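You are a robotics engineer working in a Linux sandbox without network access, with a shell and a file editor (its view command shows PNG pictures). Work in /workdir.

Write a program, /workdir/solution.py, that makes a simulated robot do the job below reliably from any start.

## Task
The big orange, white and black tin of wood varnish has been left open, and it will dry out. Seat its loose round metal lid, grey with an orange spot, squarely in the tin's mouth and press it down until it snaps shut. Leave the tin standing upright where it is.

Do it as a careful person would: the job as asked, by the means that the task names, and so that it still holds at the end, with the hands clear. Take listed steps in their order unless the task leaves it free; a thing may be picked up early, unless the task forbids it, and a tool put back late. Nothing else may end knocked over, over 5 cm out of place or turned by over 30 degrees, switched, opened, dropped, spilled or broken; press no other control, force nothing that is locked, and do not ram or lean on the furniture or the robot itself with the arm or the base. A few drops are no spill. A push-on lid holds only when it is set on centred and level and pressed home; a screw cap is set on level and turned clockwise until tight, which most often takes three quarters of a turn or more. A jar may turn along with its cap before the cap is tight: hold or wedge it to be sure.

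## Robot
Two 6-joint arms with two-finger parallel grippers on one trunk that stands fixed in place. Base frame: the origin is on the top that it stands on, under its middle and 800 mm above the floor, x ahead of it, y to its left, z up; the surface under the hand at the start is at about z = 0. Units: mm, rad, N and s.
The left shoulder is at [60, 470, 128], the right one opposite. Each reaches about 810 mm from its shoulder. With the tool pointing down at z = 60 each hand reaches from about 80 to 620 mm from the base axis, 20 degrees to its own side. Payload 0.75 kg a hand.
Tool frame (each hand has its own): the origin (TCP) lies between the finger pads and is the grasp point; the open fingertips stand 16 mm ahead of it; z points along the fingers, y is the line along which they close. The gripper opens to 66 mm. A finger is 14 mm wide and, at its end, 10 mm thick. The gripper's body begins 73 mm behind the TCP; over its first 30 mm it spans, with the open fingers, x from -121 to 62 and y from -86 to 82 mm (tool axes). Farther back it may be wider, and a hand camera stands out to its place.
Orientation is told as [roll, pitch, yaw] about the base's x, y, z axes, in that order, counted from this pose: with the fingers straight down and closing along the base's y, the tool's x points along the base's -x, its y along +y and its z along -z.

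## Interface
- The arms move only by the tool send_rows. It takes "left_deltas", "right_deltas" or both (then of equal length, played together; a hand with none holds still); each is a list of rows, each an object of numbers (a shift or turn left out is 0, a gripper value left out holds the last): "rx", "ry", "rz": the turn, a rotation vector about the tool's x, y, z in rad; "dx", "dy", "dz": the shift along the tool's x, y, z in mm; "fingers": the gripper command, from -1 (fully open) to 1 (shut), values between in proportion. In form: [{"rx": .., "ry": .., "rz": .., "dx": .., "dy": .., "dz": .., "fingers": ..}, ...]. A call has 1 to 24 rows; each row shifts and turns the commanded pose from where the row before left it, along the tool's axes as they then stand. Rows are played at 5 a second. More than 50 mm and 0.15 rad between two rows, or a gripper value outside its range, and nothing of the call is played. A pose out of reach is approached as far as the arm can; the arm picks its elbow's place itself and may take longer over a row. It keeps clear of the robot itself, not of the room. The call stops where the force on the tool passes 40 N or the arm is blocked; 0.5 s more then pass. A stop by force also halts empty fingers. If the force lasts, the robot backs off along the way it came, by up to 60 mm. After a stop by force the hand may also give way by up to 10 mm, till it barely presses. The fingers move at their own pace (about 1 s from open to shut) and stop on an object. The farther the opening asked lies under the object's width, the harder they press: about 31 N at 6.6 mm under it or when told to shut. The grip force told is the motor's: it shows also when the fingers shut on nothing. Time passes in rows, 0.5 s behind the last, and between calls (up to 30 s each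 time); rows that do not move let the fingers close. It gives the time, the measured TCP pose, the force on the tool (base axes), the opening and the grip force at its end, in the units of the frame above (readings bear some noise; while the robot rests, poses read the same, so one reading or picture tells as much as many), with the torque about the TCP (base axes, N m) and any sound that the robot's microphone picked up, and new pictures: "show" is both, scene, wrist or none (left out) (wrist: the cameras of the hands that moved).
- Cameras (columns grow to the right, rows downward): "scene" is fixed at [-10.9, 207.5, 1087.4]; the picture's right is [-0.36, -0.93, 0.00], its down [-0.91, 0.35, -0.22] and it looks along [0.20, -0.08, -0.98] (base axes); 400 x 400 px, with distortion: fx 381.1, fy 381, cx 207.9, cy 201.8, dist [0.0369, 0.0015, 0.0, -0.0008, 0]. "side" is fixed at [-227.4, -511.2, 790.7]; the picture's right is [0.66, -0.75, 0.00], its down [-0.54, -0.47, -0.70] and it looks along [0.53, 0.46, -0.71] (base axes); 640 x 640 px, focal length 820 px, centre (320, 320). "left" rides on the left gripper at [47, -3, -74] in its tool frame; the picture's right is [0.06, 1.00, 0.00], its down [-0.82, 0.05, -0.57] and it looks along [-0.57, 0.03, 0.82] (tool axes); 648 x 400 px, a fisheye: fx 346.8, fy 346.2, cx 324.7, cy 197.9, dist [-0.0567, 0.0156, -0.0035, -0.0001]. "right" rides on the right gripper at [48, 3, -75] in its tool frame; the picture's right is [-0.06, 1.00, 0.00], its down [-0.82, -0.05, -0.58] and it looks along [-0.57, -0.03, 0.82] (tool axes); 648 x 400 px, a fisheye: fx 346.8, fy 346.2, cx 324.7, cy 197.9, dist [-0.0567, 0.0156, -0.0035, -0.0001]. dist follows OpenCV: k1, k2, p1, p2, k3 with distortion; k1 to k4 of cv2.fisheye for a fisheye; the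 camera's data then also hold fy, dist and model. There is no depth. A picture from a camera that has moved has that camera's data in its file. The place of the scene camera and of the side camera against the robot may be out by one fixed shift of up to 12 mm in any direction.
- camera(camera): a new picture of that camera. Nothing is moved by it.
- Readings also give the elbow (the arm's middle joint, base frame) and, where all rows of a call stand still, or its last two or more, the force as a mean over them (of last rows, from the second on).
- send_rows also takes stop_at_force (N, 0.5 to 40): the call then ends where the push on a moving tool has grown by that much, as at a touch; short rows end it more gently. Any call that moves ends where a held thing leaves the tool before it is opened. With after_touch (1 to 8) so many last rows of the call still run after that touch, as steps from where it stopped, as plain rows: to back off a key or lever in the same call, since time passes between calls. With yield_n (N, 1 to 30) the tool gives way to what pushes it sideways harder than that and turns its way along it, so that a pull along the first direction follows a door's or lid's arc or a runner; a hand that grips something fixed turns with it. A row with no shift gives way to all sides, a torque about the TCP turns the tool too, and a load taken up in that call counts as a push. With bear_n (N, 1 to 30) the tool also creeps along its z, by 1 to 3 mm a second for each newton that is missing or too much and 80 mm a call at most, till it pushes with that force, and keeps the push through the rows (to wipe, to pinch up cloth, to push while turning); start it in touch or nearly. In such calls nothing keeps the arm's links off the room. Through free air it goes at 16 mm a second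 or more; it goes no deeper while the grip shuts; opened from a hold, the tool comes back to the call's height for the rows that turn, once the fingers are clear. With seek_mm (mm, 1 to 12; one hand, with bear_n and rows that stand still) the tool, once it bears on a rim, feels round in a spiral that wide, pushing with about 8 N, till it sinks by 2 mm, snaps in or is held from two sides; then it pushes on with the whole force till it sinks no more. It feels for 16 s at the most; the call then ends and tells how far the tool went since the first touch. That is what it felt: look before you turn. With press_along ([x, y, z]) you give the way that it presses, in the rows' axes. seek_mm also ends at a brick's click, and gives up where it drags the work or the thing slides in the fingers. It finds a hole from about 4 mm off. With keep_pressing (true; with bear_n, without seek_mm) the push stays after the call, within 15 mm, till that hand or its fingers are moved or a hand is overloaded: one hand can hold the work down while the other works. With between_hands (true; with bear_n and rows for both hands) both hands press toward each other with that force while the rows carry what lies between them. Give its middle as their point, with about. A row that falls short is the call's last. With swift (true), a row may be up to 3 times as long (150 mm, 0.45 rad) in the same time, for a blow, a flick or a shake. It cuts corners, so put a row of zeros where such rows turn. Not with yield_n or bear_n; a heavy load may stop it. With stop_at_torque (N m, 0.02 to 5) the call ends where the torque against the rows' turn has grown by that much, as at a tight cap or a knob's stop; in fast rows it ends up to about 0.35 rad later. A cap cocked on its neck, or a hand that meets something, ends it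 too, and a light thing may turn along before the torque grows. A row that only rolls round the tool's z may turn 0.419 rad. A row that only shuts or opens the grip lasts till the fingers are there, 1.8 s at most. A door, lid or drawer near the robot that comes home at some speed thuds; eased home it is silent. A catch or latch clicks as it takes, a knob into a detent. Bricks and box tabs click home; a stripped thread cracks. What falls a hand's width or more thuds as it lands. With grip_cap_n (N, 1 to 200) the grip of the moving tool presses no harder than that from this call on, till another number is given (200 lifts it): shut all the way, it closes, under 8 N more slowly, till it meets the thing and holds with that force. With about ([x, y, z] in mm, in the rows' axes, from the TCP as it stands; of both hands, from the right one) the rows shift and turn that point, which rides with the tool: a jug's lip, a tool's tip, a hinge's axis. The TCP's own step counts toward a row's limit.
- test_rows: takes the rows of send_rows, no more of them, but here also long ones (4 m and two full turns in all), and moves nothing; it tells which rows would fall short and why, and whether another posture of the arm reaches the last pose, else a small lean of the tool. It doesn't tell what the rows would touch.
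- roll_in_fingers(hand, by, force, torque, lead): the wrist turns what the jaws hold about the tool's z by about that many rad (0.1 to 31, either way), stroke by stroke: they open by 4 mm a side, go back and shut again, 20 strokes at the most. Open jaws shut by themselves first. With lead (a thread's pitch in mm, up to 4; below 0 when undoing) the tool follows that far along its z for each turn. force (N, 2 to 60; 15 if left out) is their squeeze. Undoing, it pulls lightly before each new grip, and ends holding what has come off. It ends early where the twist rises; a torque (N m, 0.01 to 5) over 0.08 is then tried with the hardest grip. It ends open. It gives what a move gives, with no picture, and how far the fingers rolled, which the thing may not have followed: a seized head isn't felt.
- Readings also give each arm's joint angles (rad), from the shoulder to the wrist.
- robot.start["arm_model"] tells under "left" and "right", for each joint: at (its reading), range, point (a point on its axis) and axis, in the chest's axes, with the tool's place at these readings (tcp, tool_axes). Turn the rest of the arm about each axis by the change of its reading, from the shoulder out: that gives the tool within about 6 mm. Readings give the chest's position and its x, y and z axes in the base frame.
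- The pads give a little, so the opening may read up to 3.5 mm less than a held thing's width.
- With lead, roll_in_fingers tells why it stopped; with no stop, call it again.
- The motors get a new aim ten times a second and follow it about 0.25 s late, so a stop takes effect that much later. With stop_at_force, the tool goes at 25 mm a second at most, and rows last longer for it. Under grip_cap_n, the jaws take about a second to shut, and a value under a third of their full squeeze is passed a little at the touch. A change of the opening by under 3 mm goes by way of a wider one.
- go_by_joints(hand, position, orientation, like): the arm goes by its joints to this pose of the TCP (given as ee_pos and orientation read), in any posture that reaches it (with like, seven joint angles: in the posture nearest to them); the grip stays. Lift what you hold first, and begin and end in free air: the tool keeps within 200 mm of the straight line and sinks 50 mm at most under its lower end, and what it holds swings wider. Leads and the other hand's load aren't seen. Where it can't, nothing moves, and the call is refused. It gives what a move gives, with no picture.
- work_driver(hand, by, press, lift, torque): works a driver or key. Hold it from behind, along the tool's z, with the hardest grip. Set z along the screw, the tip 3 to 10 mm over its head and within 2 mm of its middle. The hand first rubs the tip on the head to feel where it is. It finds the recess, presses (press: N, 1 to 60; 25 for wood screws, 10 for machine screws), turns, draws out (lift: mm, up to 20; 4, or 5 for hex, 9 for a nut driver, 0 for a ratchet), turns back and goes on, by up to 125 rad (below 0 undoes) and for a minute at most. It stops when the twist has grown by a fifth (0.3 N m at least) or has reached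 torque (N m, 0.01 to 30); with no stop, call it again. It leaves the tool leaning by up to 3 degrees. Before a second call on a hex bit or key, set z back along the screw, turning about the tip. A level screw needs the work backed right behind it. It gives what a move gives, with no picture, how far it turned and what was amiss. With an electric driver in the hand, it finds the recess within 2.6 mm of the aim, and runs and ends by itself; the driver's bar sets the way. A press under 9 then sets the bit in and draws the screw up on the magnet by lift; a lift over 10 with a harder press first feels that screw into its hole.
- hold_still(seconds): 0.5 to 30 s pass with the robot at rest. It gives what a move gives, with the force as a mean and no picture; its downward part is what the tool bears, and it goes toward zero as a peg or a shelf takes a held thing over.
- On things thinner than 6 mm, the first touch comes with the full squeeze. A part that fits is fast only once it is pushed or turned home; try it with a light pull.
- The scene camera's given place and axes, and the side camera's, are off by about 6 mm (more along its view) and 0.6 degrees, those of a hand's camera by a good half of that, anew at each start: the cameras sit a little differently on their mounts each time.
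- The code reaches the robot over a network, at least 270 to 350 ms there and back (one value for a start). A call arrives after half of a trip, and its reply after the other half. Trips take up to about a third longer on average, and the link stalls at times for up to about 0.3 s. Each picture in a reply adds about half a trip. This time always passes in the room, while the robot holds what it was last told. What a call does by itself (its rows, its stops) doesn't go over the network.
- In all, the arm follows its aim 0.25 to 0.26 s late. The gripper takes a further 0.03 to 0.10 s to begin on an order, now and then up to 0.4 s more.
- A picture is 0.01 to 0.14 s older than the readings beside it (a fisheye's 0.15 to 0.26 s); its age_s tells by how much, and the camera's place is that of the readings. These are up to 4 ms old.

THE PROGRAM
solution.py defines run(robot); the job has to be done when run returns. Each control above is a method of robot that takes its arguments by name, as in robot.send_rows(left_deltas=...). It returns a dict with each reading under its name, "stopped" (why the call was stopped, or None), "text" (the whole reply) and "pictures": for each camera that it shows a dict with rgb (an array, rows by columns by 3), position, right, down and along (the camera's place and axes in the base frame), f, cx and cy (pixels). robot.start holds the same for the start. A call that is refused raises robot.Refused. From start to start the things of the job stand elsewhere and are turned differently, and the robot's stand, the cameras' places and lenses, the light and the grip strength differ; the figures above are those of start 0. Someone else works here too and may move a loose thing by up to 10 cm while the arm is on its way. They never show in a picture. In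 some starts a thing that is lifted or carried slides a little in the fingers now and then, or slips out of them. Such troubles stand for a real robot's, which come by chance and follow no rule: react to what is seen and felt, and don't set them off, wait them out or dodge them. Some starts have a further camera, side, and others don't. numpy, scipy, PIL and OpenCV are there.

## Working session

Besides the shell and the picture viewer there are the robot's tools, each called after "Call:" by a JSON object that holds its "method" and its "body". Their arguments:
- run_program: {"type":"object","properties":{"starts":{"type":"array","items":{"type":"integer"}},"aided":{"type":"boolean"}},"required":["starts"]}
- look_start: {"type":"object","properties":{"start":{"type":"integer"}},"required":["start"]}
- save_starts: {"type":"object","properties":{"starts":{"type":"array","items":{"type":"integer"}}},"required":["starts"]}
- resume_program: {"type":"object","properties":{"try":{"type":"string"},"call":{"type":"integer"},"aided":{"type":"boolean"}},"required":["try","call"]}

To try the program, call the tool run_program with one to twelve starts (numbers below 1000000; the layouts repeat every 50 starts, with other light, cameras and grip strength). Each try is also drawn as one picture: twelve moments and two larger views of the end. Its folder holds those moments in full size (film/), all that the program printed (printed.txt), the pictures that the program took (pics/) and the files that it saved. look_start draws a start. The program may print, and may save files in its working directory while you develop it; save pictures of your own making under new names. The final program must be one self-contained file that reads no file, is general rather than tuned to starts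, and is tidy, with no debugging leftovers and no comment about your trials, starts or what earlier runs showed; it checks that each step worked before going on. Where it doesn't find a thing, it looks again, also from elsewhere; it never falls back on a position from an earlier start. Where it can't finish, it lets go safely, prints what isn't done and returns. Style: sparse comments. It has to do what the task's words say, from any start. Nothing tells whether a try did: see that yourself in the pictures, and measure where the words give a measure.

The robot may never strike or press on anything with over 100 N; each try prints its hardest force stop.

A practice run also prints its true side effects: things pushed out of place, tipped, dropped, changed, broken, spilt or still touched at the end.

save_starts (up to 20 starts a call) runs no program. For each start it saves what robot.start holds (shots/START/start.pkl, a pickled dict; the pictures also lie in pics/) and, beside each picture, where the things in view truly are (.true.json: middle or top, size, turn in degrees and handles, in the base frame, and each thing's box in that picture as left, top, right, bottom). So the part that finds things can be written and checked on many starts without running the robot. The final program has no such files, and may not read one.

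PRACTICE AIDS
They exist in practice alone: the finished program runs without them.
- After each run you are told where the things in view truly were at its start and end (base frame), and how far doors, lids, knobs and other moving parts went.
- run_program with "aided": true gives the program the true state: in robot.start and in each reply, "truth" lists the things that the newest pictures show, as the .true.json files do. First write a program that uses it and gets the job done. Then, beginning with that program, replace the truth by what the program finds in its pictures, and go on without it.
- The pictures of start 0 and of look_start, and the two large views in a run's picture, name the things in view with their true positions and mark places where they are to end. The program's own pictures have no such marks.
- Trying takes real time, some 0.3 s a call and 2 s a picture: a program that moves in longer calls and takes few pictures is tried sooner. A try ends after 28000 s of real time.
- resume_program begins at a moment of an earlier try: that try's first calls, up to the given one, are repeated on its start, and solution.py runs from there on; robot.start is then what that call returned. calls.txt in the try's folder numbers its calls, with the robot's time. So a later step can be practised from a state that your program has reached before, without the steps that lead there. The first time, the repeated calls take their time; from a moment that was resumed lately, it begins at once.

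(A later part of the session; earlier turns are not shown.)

Call:
{"method": "run_program", "body": {"starts": [623,640,613,622], "aided": true}}

```text
start 623: the program ran to its end; ended at 258 s after 95 calls; force stops 0; side effects: none; picture: runs/052_start623/film.png
truly, at the start (base frame, mm): wood varnish tin middle [133.0, -91.0, 59.0], turned -79.0 degrees; model table middle [310.0, 375.0, 51.0], turned 172.0 degrees; plywood offcut middle [410.0, 545.0, 5.0], turned -145.0 degrees; model stool middle [480.0, 340.0, 38.0], turned -168.0 degrees; paint mixing cup middle [260.0, 485.0, 23.0], turned 180.0 degrees; plywood offcut middle [385.0, 600.0, 5.0], turned 160.0 degrees; beeswax block middle [275.0, 590.0, 11.0], turned -85.0 degrees; battery charger middle [520.0, 600.0, 14.0], turned -90.0 degrees; blue art brush middle [430.0, 255.0, 5.0], turned -3.0 degrees; rinsing glass middle [265.0, 255.0, 46.0], turned 180.0 degrees; sanding block middle [425.0, 710.0, 15.0], turned -176.0 degrees; charging lead middle [603.0, 360.0, 2.0]; small wooden chair middle [627.0, -481.0, 165.0], turned 174.0 degrees; sponge middle [275.0, 705.0, 16.0]; red art brush middle [425.0, 215.0, 5.0], turned 3.0 degrees; battery charger cord middle [574.0, 692.0, 11.0]
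truly, at the end (base frame, mm): wood varnish tin middle [138.0, -91.0, 59.0], turned -77.0 degrees; model table middle [310.0, 375.0, 51.0], turned 172.0 degrees; paint mixing cup middle [260.0, 485.0, 23.0], turned 180.0 degrees; model stool middle [480.0, 340.0, 38.0], turned -168.0 degrees; beeswax block middle [275.0, 590.0, 11.0], turned -85.0 degrees; plywood offcut middle [410.0, 545.0, 5.0], turned -145.0 degrees; rinsing glass middle [265.0, 255.0, 46.0], turned 180.0 degrees; plywood offcut middle [385.0, 600.0, 5.0], turned 160.0 degrees; small wooden chair middle [627.0, -481.0, 165.0], turned 174.0 degrees; blue art brush middle [430.0, 255.0, 5.0], turned -3.0 degrees; sponge middle [275.0, 705.0, 16.0]; turntable plate middle [623.0, -491.0, 72.0], turned to 0.0 degrees (shut 0.0, open 90.0); battery charger middle [520.0, 600.0, 14.0], turned -90.0 degrees; lid of the green paint middle [270.0, 145.0, 45.0], turned 180.0 degrees; lid of the blue paint middle [350.0, 145.0, 45.0], turned 180.0 degrees; red art brush middle [425.0, 215.0, 5.0], turned 3.0 degrees
truly, parts that move: turntable plate turns from 0 (shut) to 90 (open) degrees: 0 at the start, 0 to 0 on the way, 0 at the end; teach arm fore link turns from 0 (shut) to 100 (open) degrees: 0 at the start, 0 to 0 on the way, 0 at the end; teach arm upper link turns from 0 (shut) to 60 (open) degrees: -0 at the start, -0 to -0 on the way, -0 at the end; teach arm hand turns from 0 (shut) to 110 (open) degrees: 0 at the start, 0 to 0 on the way, 0 at the end; teach arm swivel turns from 0 (shut) to -45 (open) degrees: -0 at the start, -0 to -0 on the way, -0 at the end
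FAULT scan
by [30.8 20.2  0. ]
Setback: the looks at the tin don't agree
The lid is shut.
drag rais lay cent pres put_

start 640: the program ran to its end; ended at 257 s after 93 calls; force stops 0; side effects: none; picture: runs/052_start640/film.png
truly, at the start (base frame, mm): wood varnish tin middle [153.0, -159.0, 59.0], turned 0.0 degrees; model table middle [310.0, 425.0, 51.0], turned 172.0 degrees; model stool middle [480.0, 390.0, 38.0], turned -168.0 degrees; paint mixing cup middle [260.0, 535.0, 23.0], turned 180.0 degrees; plywood offcut middle [410.0, 595.0, 5.0], turned -145.0 degrees; blue art brush middle [430.0, 305.0, 5.0], turned -3.0 degrees; rinsing glass middle [265.0, 305.0, 46.0], turned 180.0 degrees; plywood offcut middle [385.0, 650.0, 5.0], turned 160.0 degrees; beeswax block middle [275.0, 640.0, 11.0], turned -85.0 degrees; small wooden chair middle [627.0, -431.0, 165.0], turned 174.0 degrees; red art brush middle [425.0, 265.0, 5.0], turned 3.0 degrees; battery charger middle [520.0, 650.0, 14.0], turned -90.0 degrees; charging lead middle [603.0, 410.0, 2.0]; lid of the red paint middle [430.0, 195.0, 45.0], turned 180.0 degrees; lid of the blue paint middle [350.0, 195.0, 45.0], turned 180.0 degrees; turntable plate middle [623.0, -441.0, 72.0], turned to 0.0 degrees (shut 0.0, open 90.0)
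truly, at the end (base frame, mm): wood varnish tin middle [155.0, -157.0, 59.0], turned -5.0 degrees; model table middle [310.0, 425.0, 51.0], turned 172.0 degrees; paint mixing cup middle [260.0, 535.0, 23.0], turned 180.0 degrees; rinsing glass middle [265.0, 305.0, 46.0], turned 180.0 degrees; model stool middle [480.0, 390.0, 38.0], turned -168.0 degrees; plywood offcut middle [410.0, 595.0, 5.0], turned -145.0 degrees; beeswax block middle [275.0, 640.0, 11.0], turned -85.0 degrees; small wooden chair middle [627.0, -431.0, 165.0], turned 174.0 degrees; blue art brush middle [430.0, 305.0, 5.0], turned -3.0 degrees; lid of the green paint middle [270.0, 195.0, 45.0], turned 180.0 degrees; lid of the blue paint middle [350.0, 195.0, 45.0], turned 180.0 degrees; lid middle [155.0, -157.0, 119.0], turned -30.0 degrees; plywood offcut middle [385.0, 650.0, 5.0], turned 160.0 degrees; red art brush middle [425.0, 265.0, 5.0], turned 3.0 degrees; lid of the red paint middle [430.0, 195.0, 45.0], turned 180.0 degrees; pot of green paint middle [270.0, 195.0, 24.0], turned 180.0 degrees
truly, parts that move: turntable plate turns from 0 (shut) to 90 (open) degrees: 0 at the start, 0 to 0 on the way, 0 at the end; teach arm fore link turns from 0 (shut) to 100 (open) degrees: 0 at the start, 0 to 0 on the way, 0 at the end; teach arm upper link turns from 0 (shut) to 60 (open) degrees: -0 at the start, -0 to -0 on the way, -0 at the end; teach arm hand turns from 0 (shut) to 110 (open) degrees: 0 at the start, 0 to 0 on the way, 0 at the end; teach arm swivel turns from 0 (shut) to -45 (open) degrees: -0 at the start, -0 to -0 on the way, -0 at the end
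FAULT scan
by [-77.4  39.5   0. ]
Setback: the looks at the tin don't agree
The lid is shut.
drag rais lay cent pres put_

start 613: the program ran to its end; ended at 240 s after 78 calls; force stops 0; side effects: none; picture: runs/052_start613/film.png
truly, at the start (base frame, mm): wood varnish tin middle [131.0, -101.0, 59.0], turned -42.0 degrees; plywood offcut middle [410.0, 495.0, 5.0], turned -145.0 degrees; model table middle [310.0, 325.0, 51.0], turned 172.0 degrees; plywood offcut middle [385.0, 550.0, 5.0], turned 160.0 degrees; paint mixing cup middle [260.0, 435.0, 23.0], turned -180.0 degrees; beeswax block middle [275.0, 540.0, 11.0], turned -85.0 degrees; battery charger middle [520.0, 550.0, 14.0], turned -90.0 degrees; model stool middle [480.0, 290.0, 38.0], turned -168.0 degrees; sanding block middle [425.0, 660.0, 15.0], turned -176.0 degrees; sponge middle [275.0, 655.0, 16.0]; battery charger cord middle [574.0, 642.0, 11.0]; battery charger plug middle [628.0, 665.0, 78.0], turned -90.0 degrees; charging lead middle [602.0, 310.0, 2.0]; blue art brush middle [430.0, 205.0, 5.0], turned -3.0 degrees; rinsing glass middle [265.0, 205.0, 46.0], turned 180.0 degrees; lid middle [170.0, -155.0, 50.0], turned -155.0 degrees
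truly, at the end (base frame, mm): wood varnish tin middle [131.0, -105.0, 59.0], turned -41.0 degrees; model table middle [310.0, 325.0, 51.0], turned 172.0 degrees; paint mixing cup middle [260.0, 435.0, 23.0], turned -180.0 degrees; beeswax block middle [275.0, 540.0, 11.0], turned -85.0 degrees; plywood offcut middle [410.0, 495.0, 5.0], turned -145.0 degrees; plywood offcut middle [385.0, 550.0, 5.0], turned 160.0 degrees; model stool middle [480.0, 290.0, 38.0], turned -168.0 degrees; sponge middle [275.0, 655.0, 16.0]; small wooden chair middle [627.0, -531.0, 165.0], turned 174.0 degrees; rinsing glass middle [265.0, 205.0, 46.0], turned 180.0 degrees; battery charger middle [520.0, 550.0, 14.0], turned -90.0 degrees; sanding block middle [425.0, 660.0, 15.0], turned -176.0 degrees; turntable plate middle [624.0, -541.0, 72.0], turned to 0.0 degrees (shut 0.0, open 90.0); blue art brush middle [430.0, 205.0, 5.0], turned -3.0 degrees; lid middle [131.0, -105.0, 119.0], turned -130.0 degrees; red art brush middle [425.0, 165.0, 5.0], turned 3.0 degrees
truly, parts that move: teach arm upper link turns from 0 (shut) to 60 (open) degrees: -0 at the start, -0 to -0 on the way, -0 at the end; teach arm fore link turns from 0 (shut) to 100 (open) degrees: 0 at the start, 0 to 0 on the way, 0 at the end; turntable plate turns from 0 (shut) to 90 (open) degrees: 0 at the start, 0 to 0 on the way, 0 at the end; teach arm hand turns from 0 (shut) to 110 (open) degrees: 0 at the start, 0 to 0 on the way, 0 at the end; teach arm swivel turns from 0 (shut) to -45 (open) degrees: -0 at the start, -0 to -0 on the way, -0 at the end
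FAULT scan
by [69.6 62.6  0. ]
Setback: the looks at the tin don't agree
The lid is shut.
take lay cent pres put_

start 622: the program ran to its end; ended at 94 s after 32 calls; force stops 0; side effects: none; picture: runs/052_start622/film.png
truly, at the start (base frame, mm): wood varnish tin middle [178.0, -172.0, 59.0], turned -93.0 degrees; plywood offcut middle [410.0, 495.0, 5.0], turned -145.0 degrees; model table middle [310.0, 325.0, 51.0], turned 172.0 degrees; plywood offcut middle [385.0, 550.0, 5.0], turned 160.0 degrees; paint mixing cup middle [260.0, 435.0, 23.0], turned 180.0 degrees; beeswax block middle [275.0, 540.0, 11.0], turned -85.0 degrees; battery charger middle [520.0, 550.0, 14.0], turned -90.0 degrees; model stool middle [480.0, 290.0, 38.0], turned -168.0 degrees; sanding block middle [425.0, 660.0, 15.0], turned -176.0 degrees; sponge middle [275.0, 655.0, 16.0]; battery charger cord middle [574.0, 642.0, 11.0]; charging lead middle [603.0, 310.0, 2.0]; lid middle [200.0, -155.0, 119.0], turned 180.0 degrees; blue art brush middle [430.0, 205.0, 5.0], turned -3.0 degrees; rinsing glass middle [265.0, 205.0, 46.0], turned 180.0 degrees; red art brush middle [425.0, 165.0, 5.0], turned 3.0 degrees
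truly, at the end (base frame, mm): wood varnish tin middle [172.0, -176.0, 59.0], turned -95.0 degrees; model table middle [310.0, 325.0, 51.0], turned 172.0 degrees; paint mixing cup middle [260.0, 435.0, 23.0], turned 180.0 degrees; beeswax block middle [275.0, 540.0, 11.0], turned -85.0 degrees; plywood offcut middle [410.0, 495.0, 5.0], turned -145.0 degrees; plywood offcut middle [385.0, 550.0, 5.0], turned 160.0 degrees; model stool middle [480.0, 290.0, 38.0], turned -168.0 degrees; lid middle [172.0, -176.0, 119.0], turned 179.0 degrees; sponge middle [275.0, 655.0, 16.0]; small wooden chair middle [627.0, -531.0, 165.0], turned 174.0 degrees; rinsing glass middle [265.0, 205.0, 46.0], turned 180.0 degrees; battery charger middle [520.0, 550.0, 14.0], turned -90.0 degrees; sanding block middle [425.0, 660.0, 15.0], turned -176.0 degrees; turntable plate middle [623.0, -541.0, 72.0], turned to 0.0 degrees (shut 0.0, open 90.0); blue art brush middle [430.0, 205.0, 5.0], turned -3.0 degrees; red art brush middle [425.0, 165.0, 5.0], turned 3.0 degrees
truly, parts that move: teach arm fore link turns from 0 (shut) to 100 (open) degrees: 0 at the start, 0 to 0 on the way, 0 at the end; teach arm upper link turns from 0 (shut) to 60 (open) degrees: -0 at the start, -0 to -0 on the way, -0 at the end; turntable plate turns from 0 (shut) to 90 (open) degrees: 0 at the start, 0 to 0 on the way, 0 at the end; teach arm hand turns from 0 (shut) to 110 (open) degrees: 0 at the start, 0 to 0 on the way, 0 at the end; teach arm swivel turns from 0 (shut) to -45 (open) degrees: -0 at the start, -0 to -0 on the way, -0 at the end
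FAULT scan
by [43.3  8.4  0. ]
The lid is shut.
cent pres
```

```bash
cd /workdir/dev && cat b.sh && ./b.sh; cd /workdir; wc solution.py; diff -rq src src_051; grep -n -i -E "spy|fault|debug|trial|truth|pickle|open\(" solution.py | head -20
```

```text
#!/bin/bash
# b.sh [extra dev files]: builds solution.py from src/ plus dev extras
cd /workdir/dev; cat ../src/[a-z]_*.py "$@" > /workdir/solution.py; python3 -m py_compile /workdir/solution.py
 1270  7546 58807 solution.py
503:def fit_open(view, near, reach, lift, lean):
515:    tin = fit_under(view, lid, lean) if lid else fit_open(view, near, reach, lift, lean)
756:        self.dice = np.random.default_rng(0)
766:        return min((table.room(points) for table in self.tables), default=np.inf)
1061:        tin = fit_open(view.without(outline(lid, LID_R), 1), self.tin, 20, 1, 0.01)
1095:        tin = fit_open(arm.view().without(p + arm.load @ R.T, 6), self.tin, 120, 3, 0.04)
```

```bash
cd /workdir; sed -n 1,420p solution.py
```

```text
"""Shuts an open tin of varnish with its push-on lid.

The lid is wider than the gripper opens, so it is gripped by its edge: a leaning lid as it stands, a flat one after
it has been swung up against the tin. It is laid on the rim, squared with the open fingers and pressed home.
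Each step is chosen from a fresh look, which also checks the step before.
"""
import copy
import itertools
from collections import namedtuple

import cv2
import numpy as np
from scipy.optimize import least_squares
from scipy.spatial.transform import Rotation

UP = np.array([0.0, 0.0, 1.0])
TIN_R, TIN_H = 53.0, 117.0
LID_R, LID_T = 52.0, 4.0
SPOT_R, EDGE_R, FACE_Z = 16.3, 49.9, 3.0
MOUTH_R, RIM_R, BODY_R, FOOT_R = 45.7, 53.2, 51.9, 52.0
BAND_Z = -3.8
TIP_X, TIP_Z, TIP_T = 3.5, 17.0, 8.3
TIP = np.array([TIP_X, 0, TIP_Z])
MAX_OPEN = 66.0
POST_R, POST_SLANT = 55.0, 0.33  # the camera post between the arms leans back
SAFE_Z = 160.0


class Setback(Exception):
    """A step did not go as planned; the job goes on from a fresh look."""


def unit(v):
    v = np.asarray(v, float)
    return v / np.linalg.norm(v)


def flat(v):
    return np.array([v[0], v[1], 0.0])


def heading(angle):
    return np.array([np.cos(angle), np.sin(angle), 0.0])


def bearing(v):
    return np.arctan2(v[1], v[0])


def wrapped(angle):
    return (angle + np.pi) % (2 * np.pi) - np.pi


def apart(a, b):
    return float(np.hypot(a[0] - b[0], a[1] - b[1]))


def turn(vector):
    return Rotation.from_rotvec(vector).as_matrix()


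def turn_of(R):
    return Rotation.from_matrix(R).as_rotvec()


def frame(z, x):
    z = unit(z)
    x = unit(np.asarray(x, float) - z * np.dot(x, z))
    return np.column_stack([x, np.cross(z, x), z])


def facing(normal):
    """The smallest turn that takes the vertical to a normal."""
    x, y, z = normal
    k = 1 / (1 + z)
    return np.array([[1 - k * x * x, -k * x * y, x], [-k * x * y, 1 - k * y * y, y], [-x, -y, z]])


def tipped(direction, degrees):
    """Straight down, swung toward a level direction."""
    a = np.radians(degrees)
    return direction * np.sin(a) - UP * np.cos(a)


def block(xs, ys, zs):
    axes = [np.linspace(a, b, int((b - a) / 25) + 2) for a, b in (xs, ys, zs)]
    return np.stack(np.meshgrid(*axes), -1).reshape(-1, 3)


HAND_BODY = np.vstack([
    block((-38, 38), (-86, 86), (-100, -73)),
    block((35, 62), (-14, 14), (-90, -62)),
    block((-121, -40), (-25, 25), (-140, -85)),
    block((-35, 35), (-35, 35), (-260, -100)),
])


def hand_points(width):
    fingers = [(x, side * y, TIP_Z - d)
               for d in (0, 8, 16, 28, 42, 57, 75) for side in (-1, 1)
               for x in (-2 - 0.17 * d, TIP_X, 9 + 0.33 * d)
               for y in (width / 2, width / 2 + TIP_T + 0.47 * min(d, 57))]
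    return np.vstack([fingers, HAND_BODY])


class Arm:
    """One arm: its kinematics, and moves that allow for the lag of its joints."""

    PLAY = np.array([3.5, 17.5, 9.0, 4.0, 5.0, 4.5]) / 1000
    LOW = np.array([-2.9, -1.55, -1.2, -2.98, 0.15, -2.98])
    HIGH = np.array([2.9, 1.35, 1.25, 2.98, 2.16, 2.98])
    FLANGE = np.array([[0.0, 0, 1], [0, 1, 0], [-1, 0, 0]])

    def __init__(self, robot, side):
        self.robot, self.side, self.reply = robot, side, robot.start
        model = robot.start["arm_model"][side]
        joints = np.array(model["point"])
        self.shoulder = joints[1] + robot.start["chest position"]
        self.upper = np.linalg.norm(joints[3] - joints[1])
        self.fore = np.linalg.norm(joints[5] - joints[3])
        self.hand = np.linalg.norm(model["tcp"] - joints[5])
        self.offset = np.zeros(6)  # the true joint angles less those read
        self.bias = np.zeros(6)
        self.width = MAX_OPEN
        self.heard = ""
        self.anchor()

    def anchor(self):
        self.sent = self.told(self.reply)
        self.aim = self.joints()
        self.slack = np.zeros(6)

    def read(self, name):
        return self.reply[f"{self.side}_{name}"]

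    def told(self, reply):
        R = Rotation.from_euler("xyz", reply[f"{self.side}_orientation"]).as_matrix()
        return np.array(reply[f"{self.side}_ee_pos"], float), R @ np.diag([-1.0, 1, -1])

    def joints(self, reply=None):
        return self.ik(*self.told(reply or self.reply)) + self.offset

    def pose(self, reply=None):
        return self.fk(self.joints(reply))

    def goal(self):
        return self.fk(self.aim)

    def links(self, q):
        swing = turn([0, 0, q[0]])
        elbow = self.shoulder + swing @ turn([0, q[1], 0])[:, 2] * self.upper
        fore = swing @ turn([0, q[1] + q[2], 0])
        R = fore @ Rotation.from_euler("XYX", q[3:]).as_matrix() @ self.FLANGE
        return elbow, elbow + fore[:, 0] * self.fore, R

    def fk(self, q):
        _, wrist, R = self.links(q)
        return wrist + R[:, 2] * self.hand, R

    def ik(self, p, R):
        a, b = self.upper, self.fore
        w = p - R[:, 2] * self.hand - self.shoulder
        d = np.clip(np.linalg.norm(w), 20, a + b - 0.01)
        q0 = bearing(w)
        q1 = np.arctan2(np.hypot(w[0], w[1]), w[2]) - np.arccos((a * a + d * d - b * b) / (2 * a * d))
        q2 = np.arcsin((a * a + b * b - d * d) / (2 * a * b))
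        G = (turn([0, 0, q0]) @ turn([0, q1 + q2, 0])).T @ R @ self.FLANGE.T
        bend = np.arccos(np.clip(G[0, 0], -1, 1))
        return np.array([q0, q1, q2, np.arctan2(G[1, 0], -G[2, 0]), bend, np.arctan2(G[0, 1], G[0, 2])])

    def margin(self, q):
        both = np.array([q, q - self.offset])
        return min((both - self.LOW).min(), (self.HIGH - both).min())

    def nearest(self, p, R, spare=0.0, like=0.0):
        """The joints for a pose; where they run out, the tool tilts instead."""
        low, high = self.LOW + self.offset.clip(0) + spare, self.HIGH + self.offset.clip(None, 0) - spare
        q = like + wrapped(self.ik(p, R) - like)
        if (q == q.clip(low, high)).all():
            return q

        def misses(q):
            place, axes = self.fk(q)
            return np.r_[place - p, 40 * turn_of(R.T @ axes)]

        return least_squares(misses, q.clip(low, high), bounds=(low, high), max_nfev=25).x

    def near(self, p, R):
        return self.fk(self.nearest(p, R, 0.12))

    def rows_to(self, p, R):
        q = self.nearest(p, R, like=self.aim)
        self.slack = np.clip(self.slack + (q - self.aim) / 0.0005, -1, 1)
        self.aim = q
        p, R = self.fk(q - self.offset + self.PLAY * self.slack + self.bias)
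        p0, R0 = self.sent
        spin = turn_of(R0.T @ R)
        n = int(max(np.linalg.norm(p - p0) / 49, np.linalg.norm(spin) / 0.148)) + 1
        self.sent = p, R
        rows = []
        for k in range(n):
            step = np.r_[(R0 @ turn(spin * k / n)).T @ (p - p0) / n, spin / n]
            rows.append(dict(zip(("dx", "dy", "dz", "rx", "ry", "rz"), map(float, step))))
        return rows

    def follow(self, poses, width=None, wait=0, touching=False, show=None, **options):
        """Plays poses, one a row. Moves in free air teach the bias of the joints."""
        rows = [row for p, R in poses for row in self.rows_to(p, R)]
        rows += [{"dx": 0.0} for _ in range(wait)]
        if width is not None:
            self.width = width
            rows[0]["fingers"] = float(1 - 2 * width / MAX_OPEN)
        while rows:
            part, rows = rows[:24], rows[24:]
            if show and not rows:
                options["show"] = show
            try:
                self.reply = self.robot.send_rows(**{f"{self.side}_deltas": part}, **options)
            except self.robot.Refused as refusal:
                self.anchor()
                raise Setback(f"a move was refused: {refusal}")
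            self.heard += str(self.reply.get("heard") or "")
            if self.reply["stopped"] or "out of reach" in self.reply["text"]:
                self.anchor()
                raise Setback(f"the arm was stopped: {self.reply['stopped'] or 'out of reach'}")
        if poses and not touching:
            self.bias = np.clip(self.bias + 0.7 * (self.aim - self.joints()), -0.03, 0.03)

    def line(self, p, R=None, step=30.0, start=None):
        p0, R0 = start or self.goal()
        spin = turn_of(R0.T @ (R0 if R is None else R))
        n = int(max(np.linalg.norm(p - p0) / step, np.linalg.norm(spin) / min(0.12, step / 100))) + 1
        return [(p0 + (p - p0) * k / n, R0 @ turn(spin * k / n)) for k in range(1, n + 1)]

    def move(self, p, R=None, step=30.0, **options):
        self.follow(self.line(np.asarray(p, float), R, step), **options)

    def shift(self, by, step=30.0, **options):
        self.move(self.goal()[0] + by, None, step, **options)

    def grip(self, width, **options):
        rows = int(abs(width - self.read("opening")) / 13) + 3
        self.follow([], width=width, wait=rows, **options)

    def lag(self):
        return self.goal()[0] - self.pose()[0]

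    def stride(self):
        """A step down that adds a few newtons to a touch, by how much the arm gives in this posture."""
        elbow, wrist, _ = self.links(self.aim)
        levers = [apart(self.goal()[0], joint) for joint in (self.shoulder, elbow, wrist)]
        return float(np.clip(np.square(levers) @ (2.8 / np.array([265e3, 227e3, 37e3])), 1.0, 2.1))

    def touch_down(self, reach):
        """Sinks in short steps until the tool rests on something. Returns the force read before that."""
        stride, lags, forces = self.stride(), [self.lag()[2]], [self.read("ft_force")[2]]
        for _ in range(int(reach / stride)):
            self.shift(-UP * stride, touching=True)
            lags.append(self.lag()[2])
            forces.append(self.read("ft_force")[2])
            unloaded, held_up = np.median(forces[:-1]), max(lags) - lags[-1] > 1.25 * stride
            if forces[-1] - unloaded > (3 if held_up else 7):
                return unloaded
        raise Setback("the fingers found nothing under them")

    def bear_down(self, force):
        """Sinks on in short steps until the force reads that high."""
        for _ in range(16):
            if self.read("ft_force")[2] > force:
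                return
            self.shift(-UP * 0.7 * self.stride(), touching=True)

    def relax(self):
        """Makes the place that the tool has come to its goal."""
        self.aim = self.ik(self.pose()[0], self.goal()[1])


WARM, DARK, EITHER, ANY = range(4)  # an edge's inner side is more orange, darker, one of these, or just differs
Edges = namedtuple("Edges", "at along across kind")
Found = namedtuple("Found", "centre normal score edges")


def ring(radius, height, kind, angles=np.arange(48) * np.pi / 24, rise=0.0):
    out = np.stack([np.cos(angles), np.sin(angles), 0 * angles], 1)
    across = out * np.cos(rise) + UP * np.sin(rise)
    return Edges(out * radius + UP * height, np.cross(UP, out), across, np.full(len(out), kind))


def joined(parts):
    return Edges(*(np.concatenate(field) for field in zip(*parts)))


def tin_edges(eye, covered=False):
    """The edges that the tin shows to an eye, both counted from the middle of its mouth."""
    toward, away = bearing(eye), np.hypot(eye[0], eye[1])
    half = np.arccos(min(1, TIN_R / away))
    parts = [ring(MOUTH_R, 0, EITHER if covered else WARM),
             ring(RIM_R, 0, ANY, toward + np.linspace(half, 2 * np.pi - half, 72 if covered else 32))]
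    if away - TIN_R > 0.2 * eye[2]:
        near = toward + np.linspace(-half, half, 24) * 0.85
        parts += [ring(BODY_R, BAND_Z, WARM, near, np.pi / 2), ring(FOOT_R, 1 - TIN_H, ANY, near[::2], -np.pi / 4)]
        for height in np.linspace(-12, 12 - TIN_H, 8):
            sides = ring(BODY_R, height, ANY, toward + np.array([-half, half]))
            parts.append(sides._replace(along=np.array([UP, UP])))
    return joined(parts)


def finger_edges(width):
    parts, s = [], np.linspace(0.2, 0.8, 8)[:, None]
    for side in (-1, 1):
        corners = np.array([[10.0, 4.2, 11.8], [8.7, 0, TIP_Z], [-1.6, 0, TIP_Z], [-2.9, 0, 5.0]])
        corners = (corners + [0, width / 2, 0]) * [1, side, 1]
        outward = np.array([[0, 1.0, 1], [0, -1, 0], [0, -1, 0]]) * [1, side, 1]
        for a, b, out in zip(corners, corners[1:], outward):
            parts.append(Edges(a + (b - a) * s, unit(b - a) + 0 * s, unit(out) + 0 * s, np.full(len(s), DARK)))
    return joined(parts)


SPOT = ring(SPOT_R, 0, WARM)
LID_FACE = joined([ring(EDGE_R, 0, ANY), SPOT])
LID_BACK = ring(EDGE_R - 0.4, -2, DARK)
LEANING_BACK = ring(EDGE_R, -2, ANY)  # upright, it mirrors the room
TIN_TOP = joined([ring(MOUTH_R, 0, WARM), ring(RIM_R, 0, ANY)])


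def sample(image, uv):
    spots = uv.reshape(-1, 2).astype(np.float32)
    spots = np.pad(spots, ((0, -len(spots) % 1024), (0, 0))).reshape(-1, 1024, 2)
    values = cv2.remap(image, spots, None, cv2.INTER_LINEAR, borderMode=cv2.BORDER_REPLICATE)
    return values.ravel()[:uv.size // 2].reshape(uv.shape[:-1])


class View:
    """A picture with its camera, and the parts of it that nothing covers."""

    def __init__(self, picture, shift=0.0, spin=np.eye(3)):
        self.eye = spin @ picture["position"] + shift
        self.axes = spin @ np.array([picture["right"], picture["down"], picture["along"]]).T
        self.focal = np.array([picture["f"], picture.get("fy", picture["f"])])
        self.middle = np.array([picture["cx"], picture["cy"]])
        self.dist = np.array(picture.get("dist", [0] * 5), float)
        self.fisheye = picture.get("model") == "fisheye"
        rgb = cv2.GaussianBlur(picture["rgb"].astype(np.float32), (0, 0), 0.7)
        self.light = np.log(rgb.mean(2) + 15) / 0.25
        self.warm = (rgb[..., 0] - rgb[..., 2]) / 30
        self.open = np.pad(np.ones_like(self.warm)[2:-2, 2:-2], 2)

    def project(self, points):
        x, y, z = np.moveaxis((points - self.eye) @ self.axes, -1, 0)
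        k = self.dist
        if self.fisheye:
            r = np.hypot(x, y) + 1e-9
            t = np.minimum(np.arctan2(r, z), 1.4)
            gain = t * np.polyval([k[3], k[2], k[1], k[0], 1], t * t) / r
            u, v = x * gain, y * gain
        else:
            x, y = x / z, y / z
            r = x * x + y * y
            gain = np.polyval([k[4], k[1], k[0], 1], r)
            u = x * gain + 2 * k[2] * x * y + k[3] * (r + 2 * x * x)
            v = y * gain + 2 * k[3] * x * y + k[2] * (r + 2 * y * y)
        return np.stack([u, v], -1) * self.focal + self.middle

    def shows(self, points):
        return sample(self.open, self.project(points)) > 0.5

    def without(self, points, margin=2):
        view = copy.copy(self)
        view.open = self.open.copy()
        hull = cv2.convexHull(self.project(points).round().astype(np.int32))
        cv2.fillConvexPoly(view.open, hull, 0)
        cv2.polylines(view.open, [hull], True, 0, 2 * margin)
        return view

    def contrast(self, kind, inner, outer):
        warm = sample(self.warm, inner) - sample(self.warm, outer)
        light = sample(self.light, outer) - sample(self.light, inner)
        return np.choose(kind, [warm, light, np.maximum(warm, light / 2), np.abs(light)])

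    def scores(self, edges, centres, axes, reach):
        """How well the edges show, from 0 to 1, at each of many poses."""
        at = centres[:, None] + edges.at @ np.swapaxes(axes, -1, -2)
        reach = max(reach, 1.3 * np.linalg.norm(centres.mean(0) - self.eye) / self.focal[0])
        across = reach * edges.across @ np.swapaxes(axes, -1, -2)
        inner, outer = self.project(at - across), self.project(at + across)
        seen = sample(self.open, (inner + outer) / 2) > 0.5
        votes = np.clip(self.contrast(edges.kind, inner, outer), -1, 1)
        votes = np.where(edges.kind == ANY, 1.5 * votes - 0.5, votes)
        return (votes * seen).sum(1) / np.maximum(seen.sum(1) + 4, 0.5 * len(edges.at))

    def search(self, edges, centres, normals=UP[None], reach=3.0):
        scores = self.scores(edges, centres, np.array([facing(n) for n in normals]), reach)
        best = scores.argmax()
        return Found(centres[best % len(centres)], normals[best % len(normals)], scores[best], edges)

    def rate(self, edges, found, reach=2.0):
        return self.search(edges, found.centre[None], found.normal[None], reach).score

    def fit(self, edges, guess, lean=0.02, lift=20.0, reaches=(4, 3, 2, 1.5, 1.5)):
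        """Refines a place and a normal; lean and lift tell how far off the normal and the height may be."""
        base, x = facing(guess.normal), np.r_[guess.centre, 0, 0]
        units = np.array([1, 1, 1, 0.01, 0.01])
        prior = 1 / np.array([20, 20, lift, lean, lean])

        def pixels(x, offset=0.0):
            return self.project(x[:3] + (edges.at + offset) @ (base @ turn([x[3], x[4], 0])).T)

        for reach in reaches:
            uv = pixels(x)
            along = pixels(x, edges.along) - uv
            normal = along[:, ::-1] * [1, -1] / np.linalg.norm(along, axis=1, keepdims=True)
            normal *= np.sign(((pixels(x, edges.across) - uv) * normal).sum(1))[:, None]
            width = max(1.5, reach * self.focal[0] / np.linalg.norm(x[:3] - self.eye))
            steps = np.arange(-width, width, 0.25)
            line = uv[:, None] + normal[:, None] * steps[:, None]
            strength = self.contrast(edges.kind[:, None], line - normal[:, None], line + normal[:, None])
            best = (strength * np.exp(-0.5 * (steps / width) ** 2)).argmax(1)
            target = line[np.arange(len(uv)), best]
            trust = np.clip(strength[np.arange(len(uv)), best] * 2 - 0.3, 0, 1) * (sample(self.open, target) > 0.5)
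            trust *= np.where(edges.kind == WARM, 4, 1)
```

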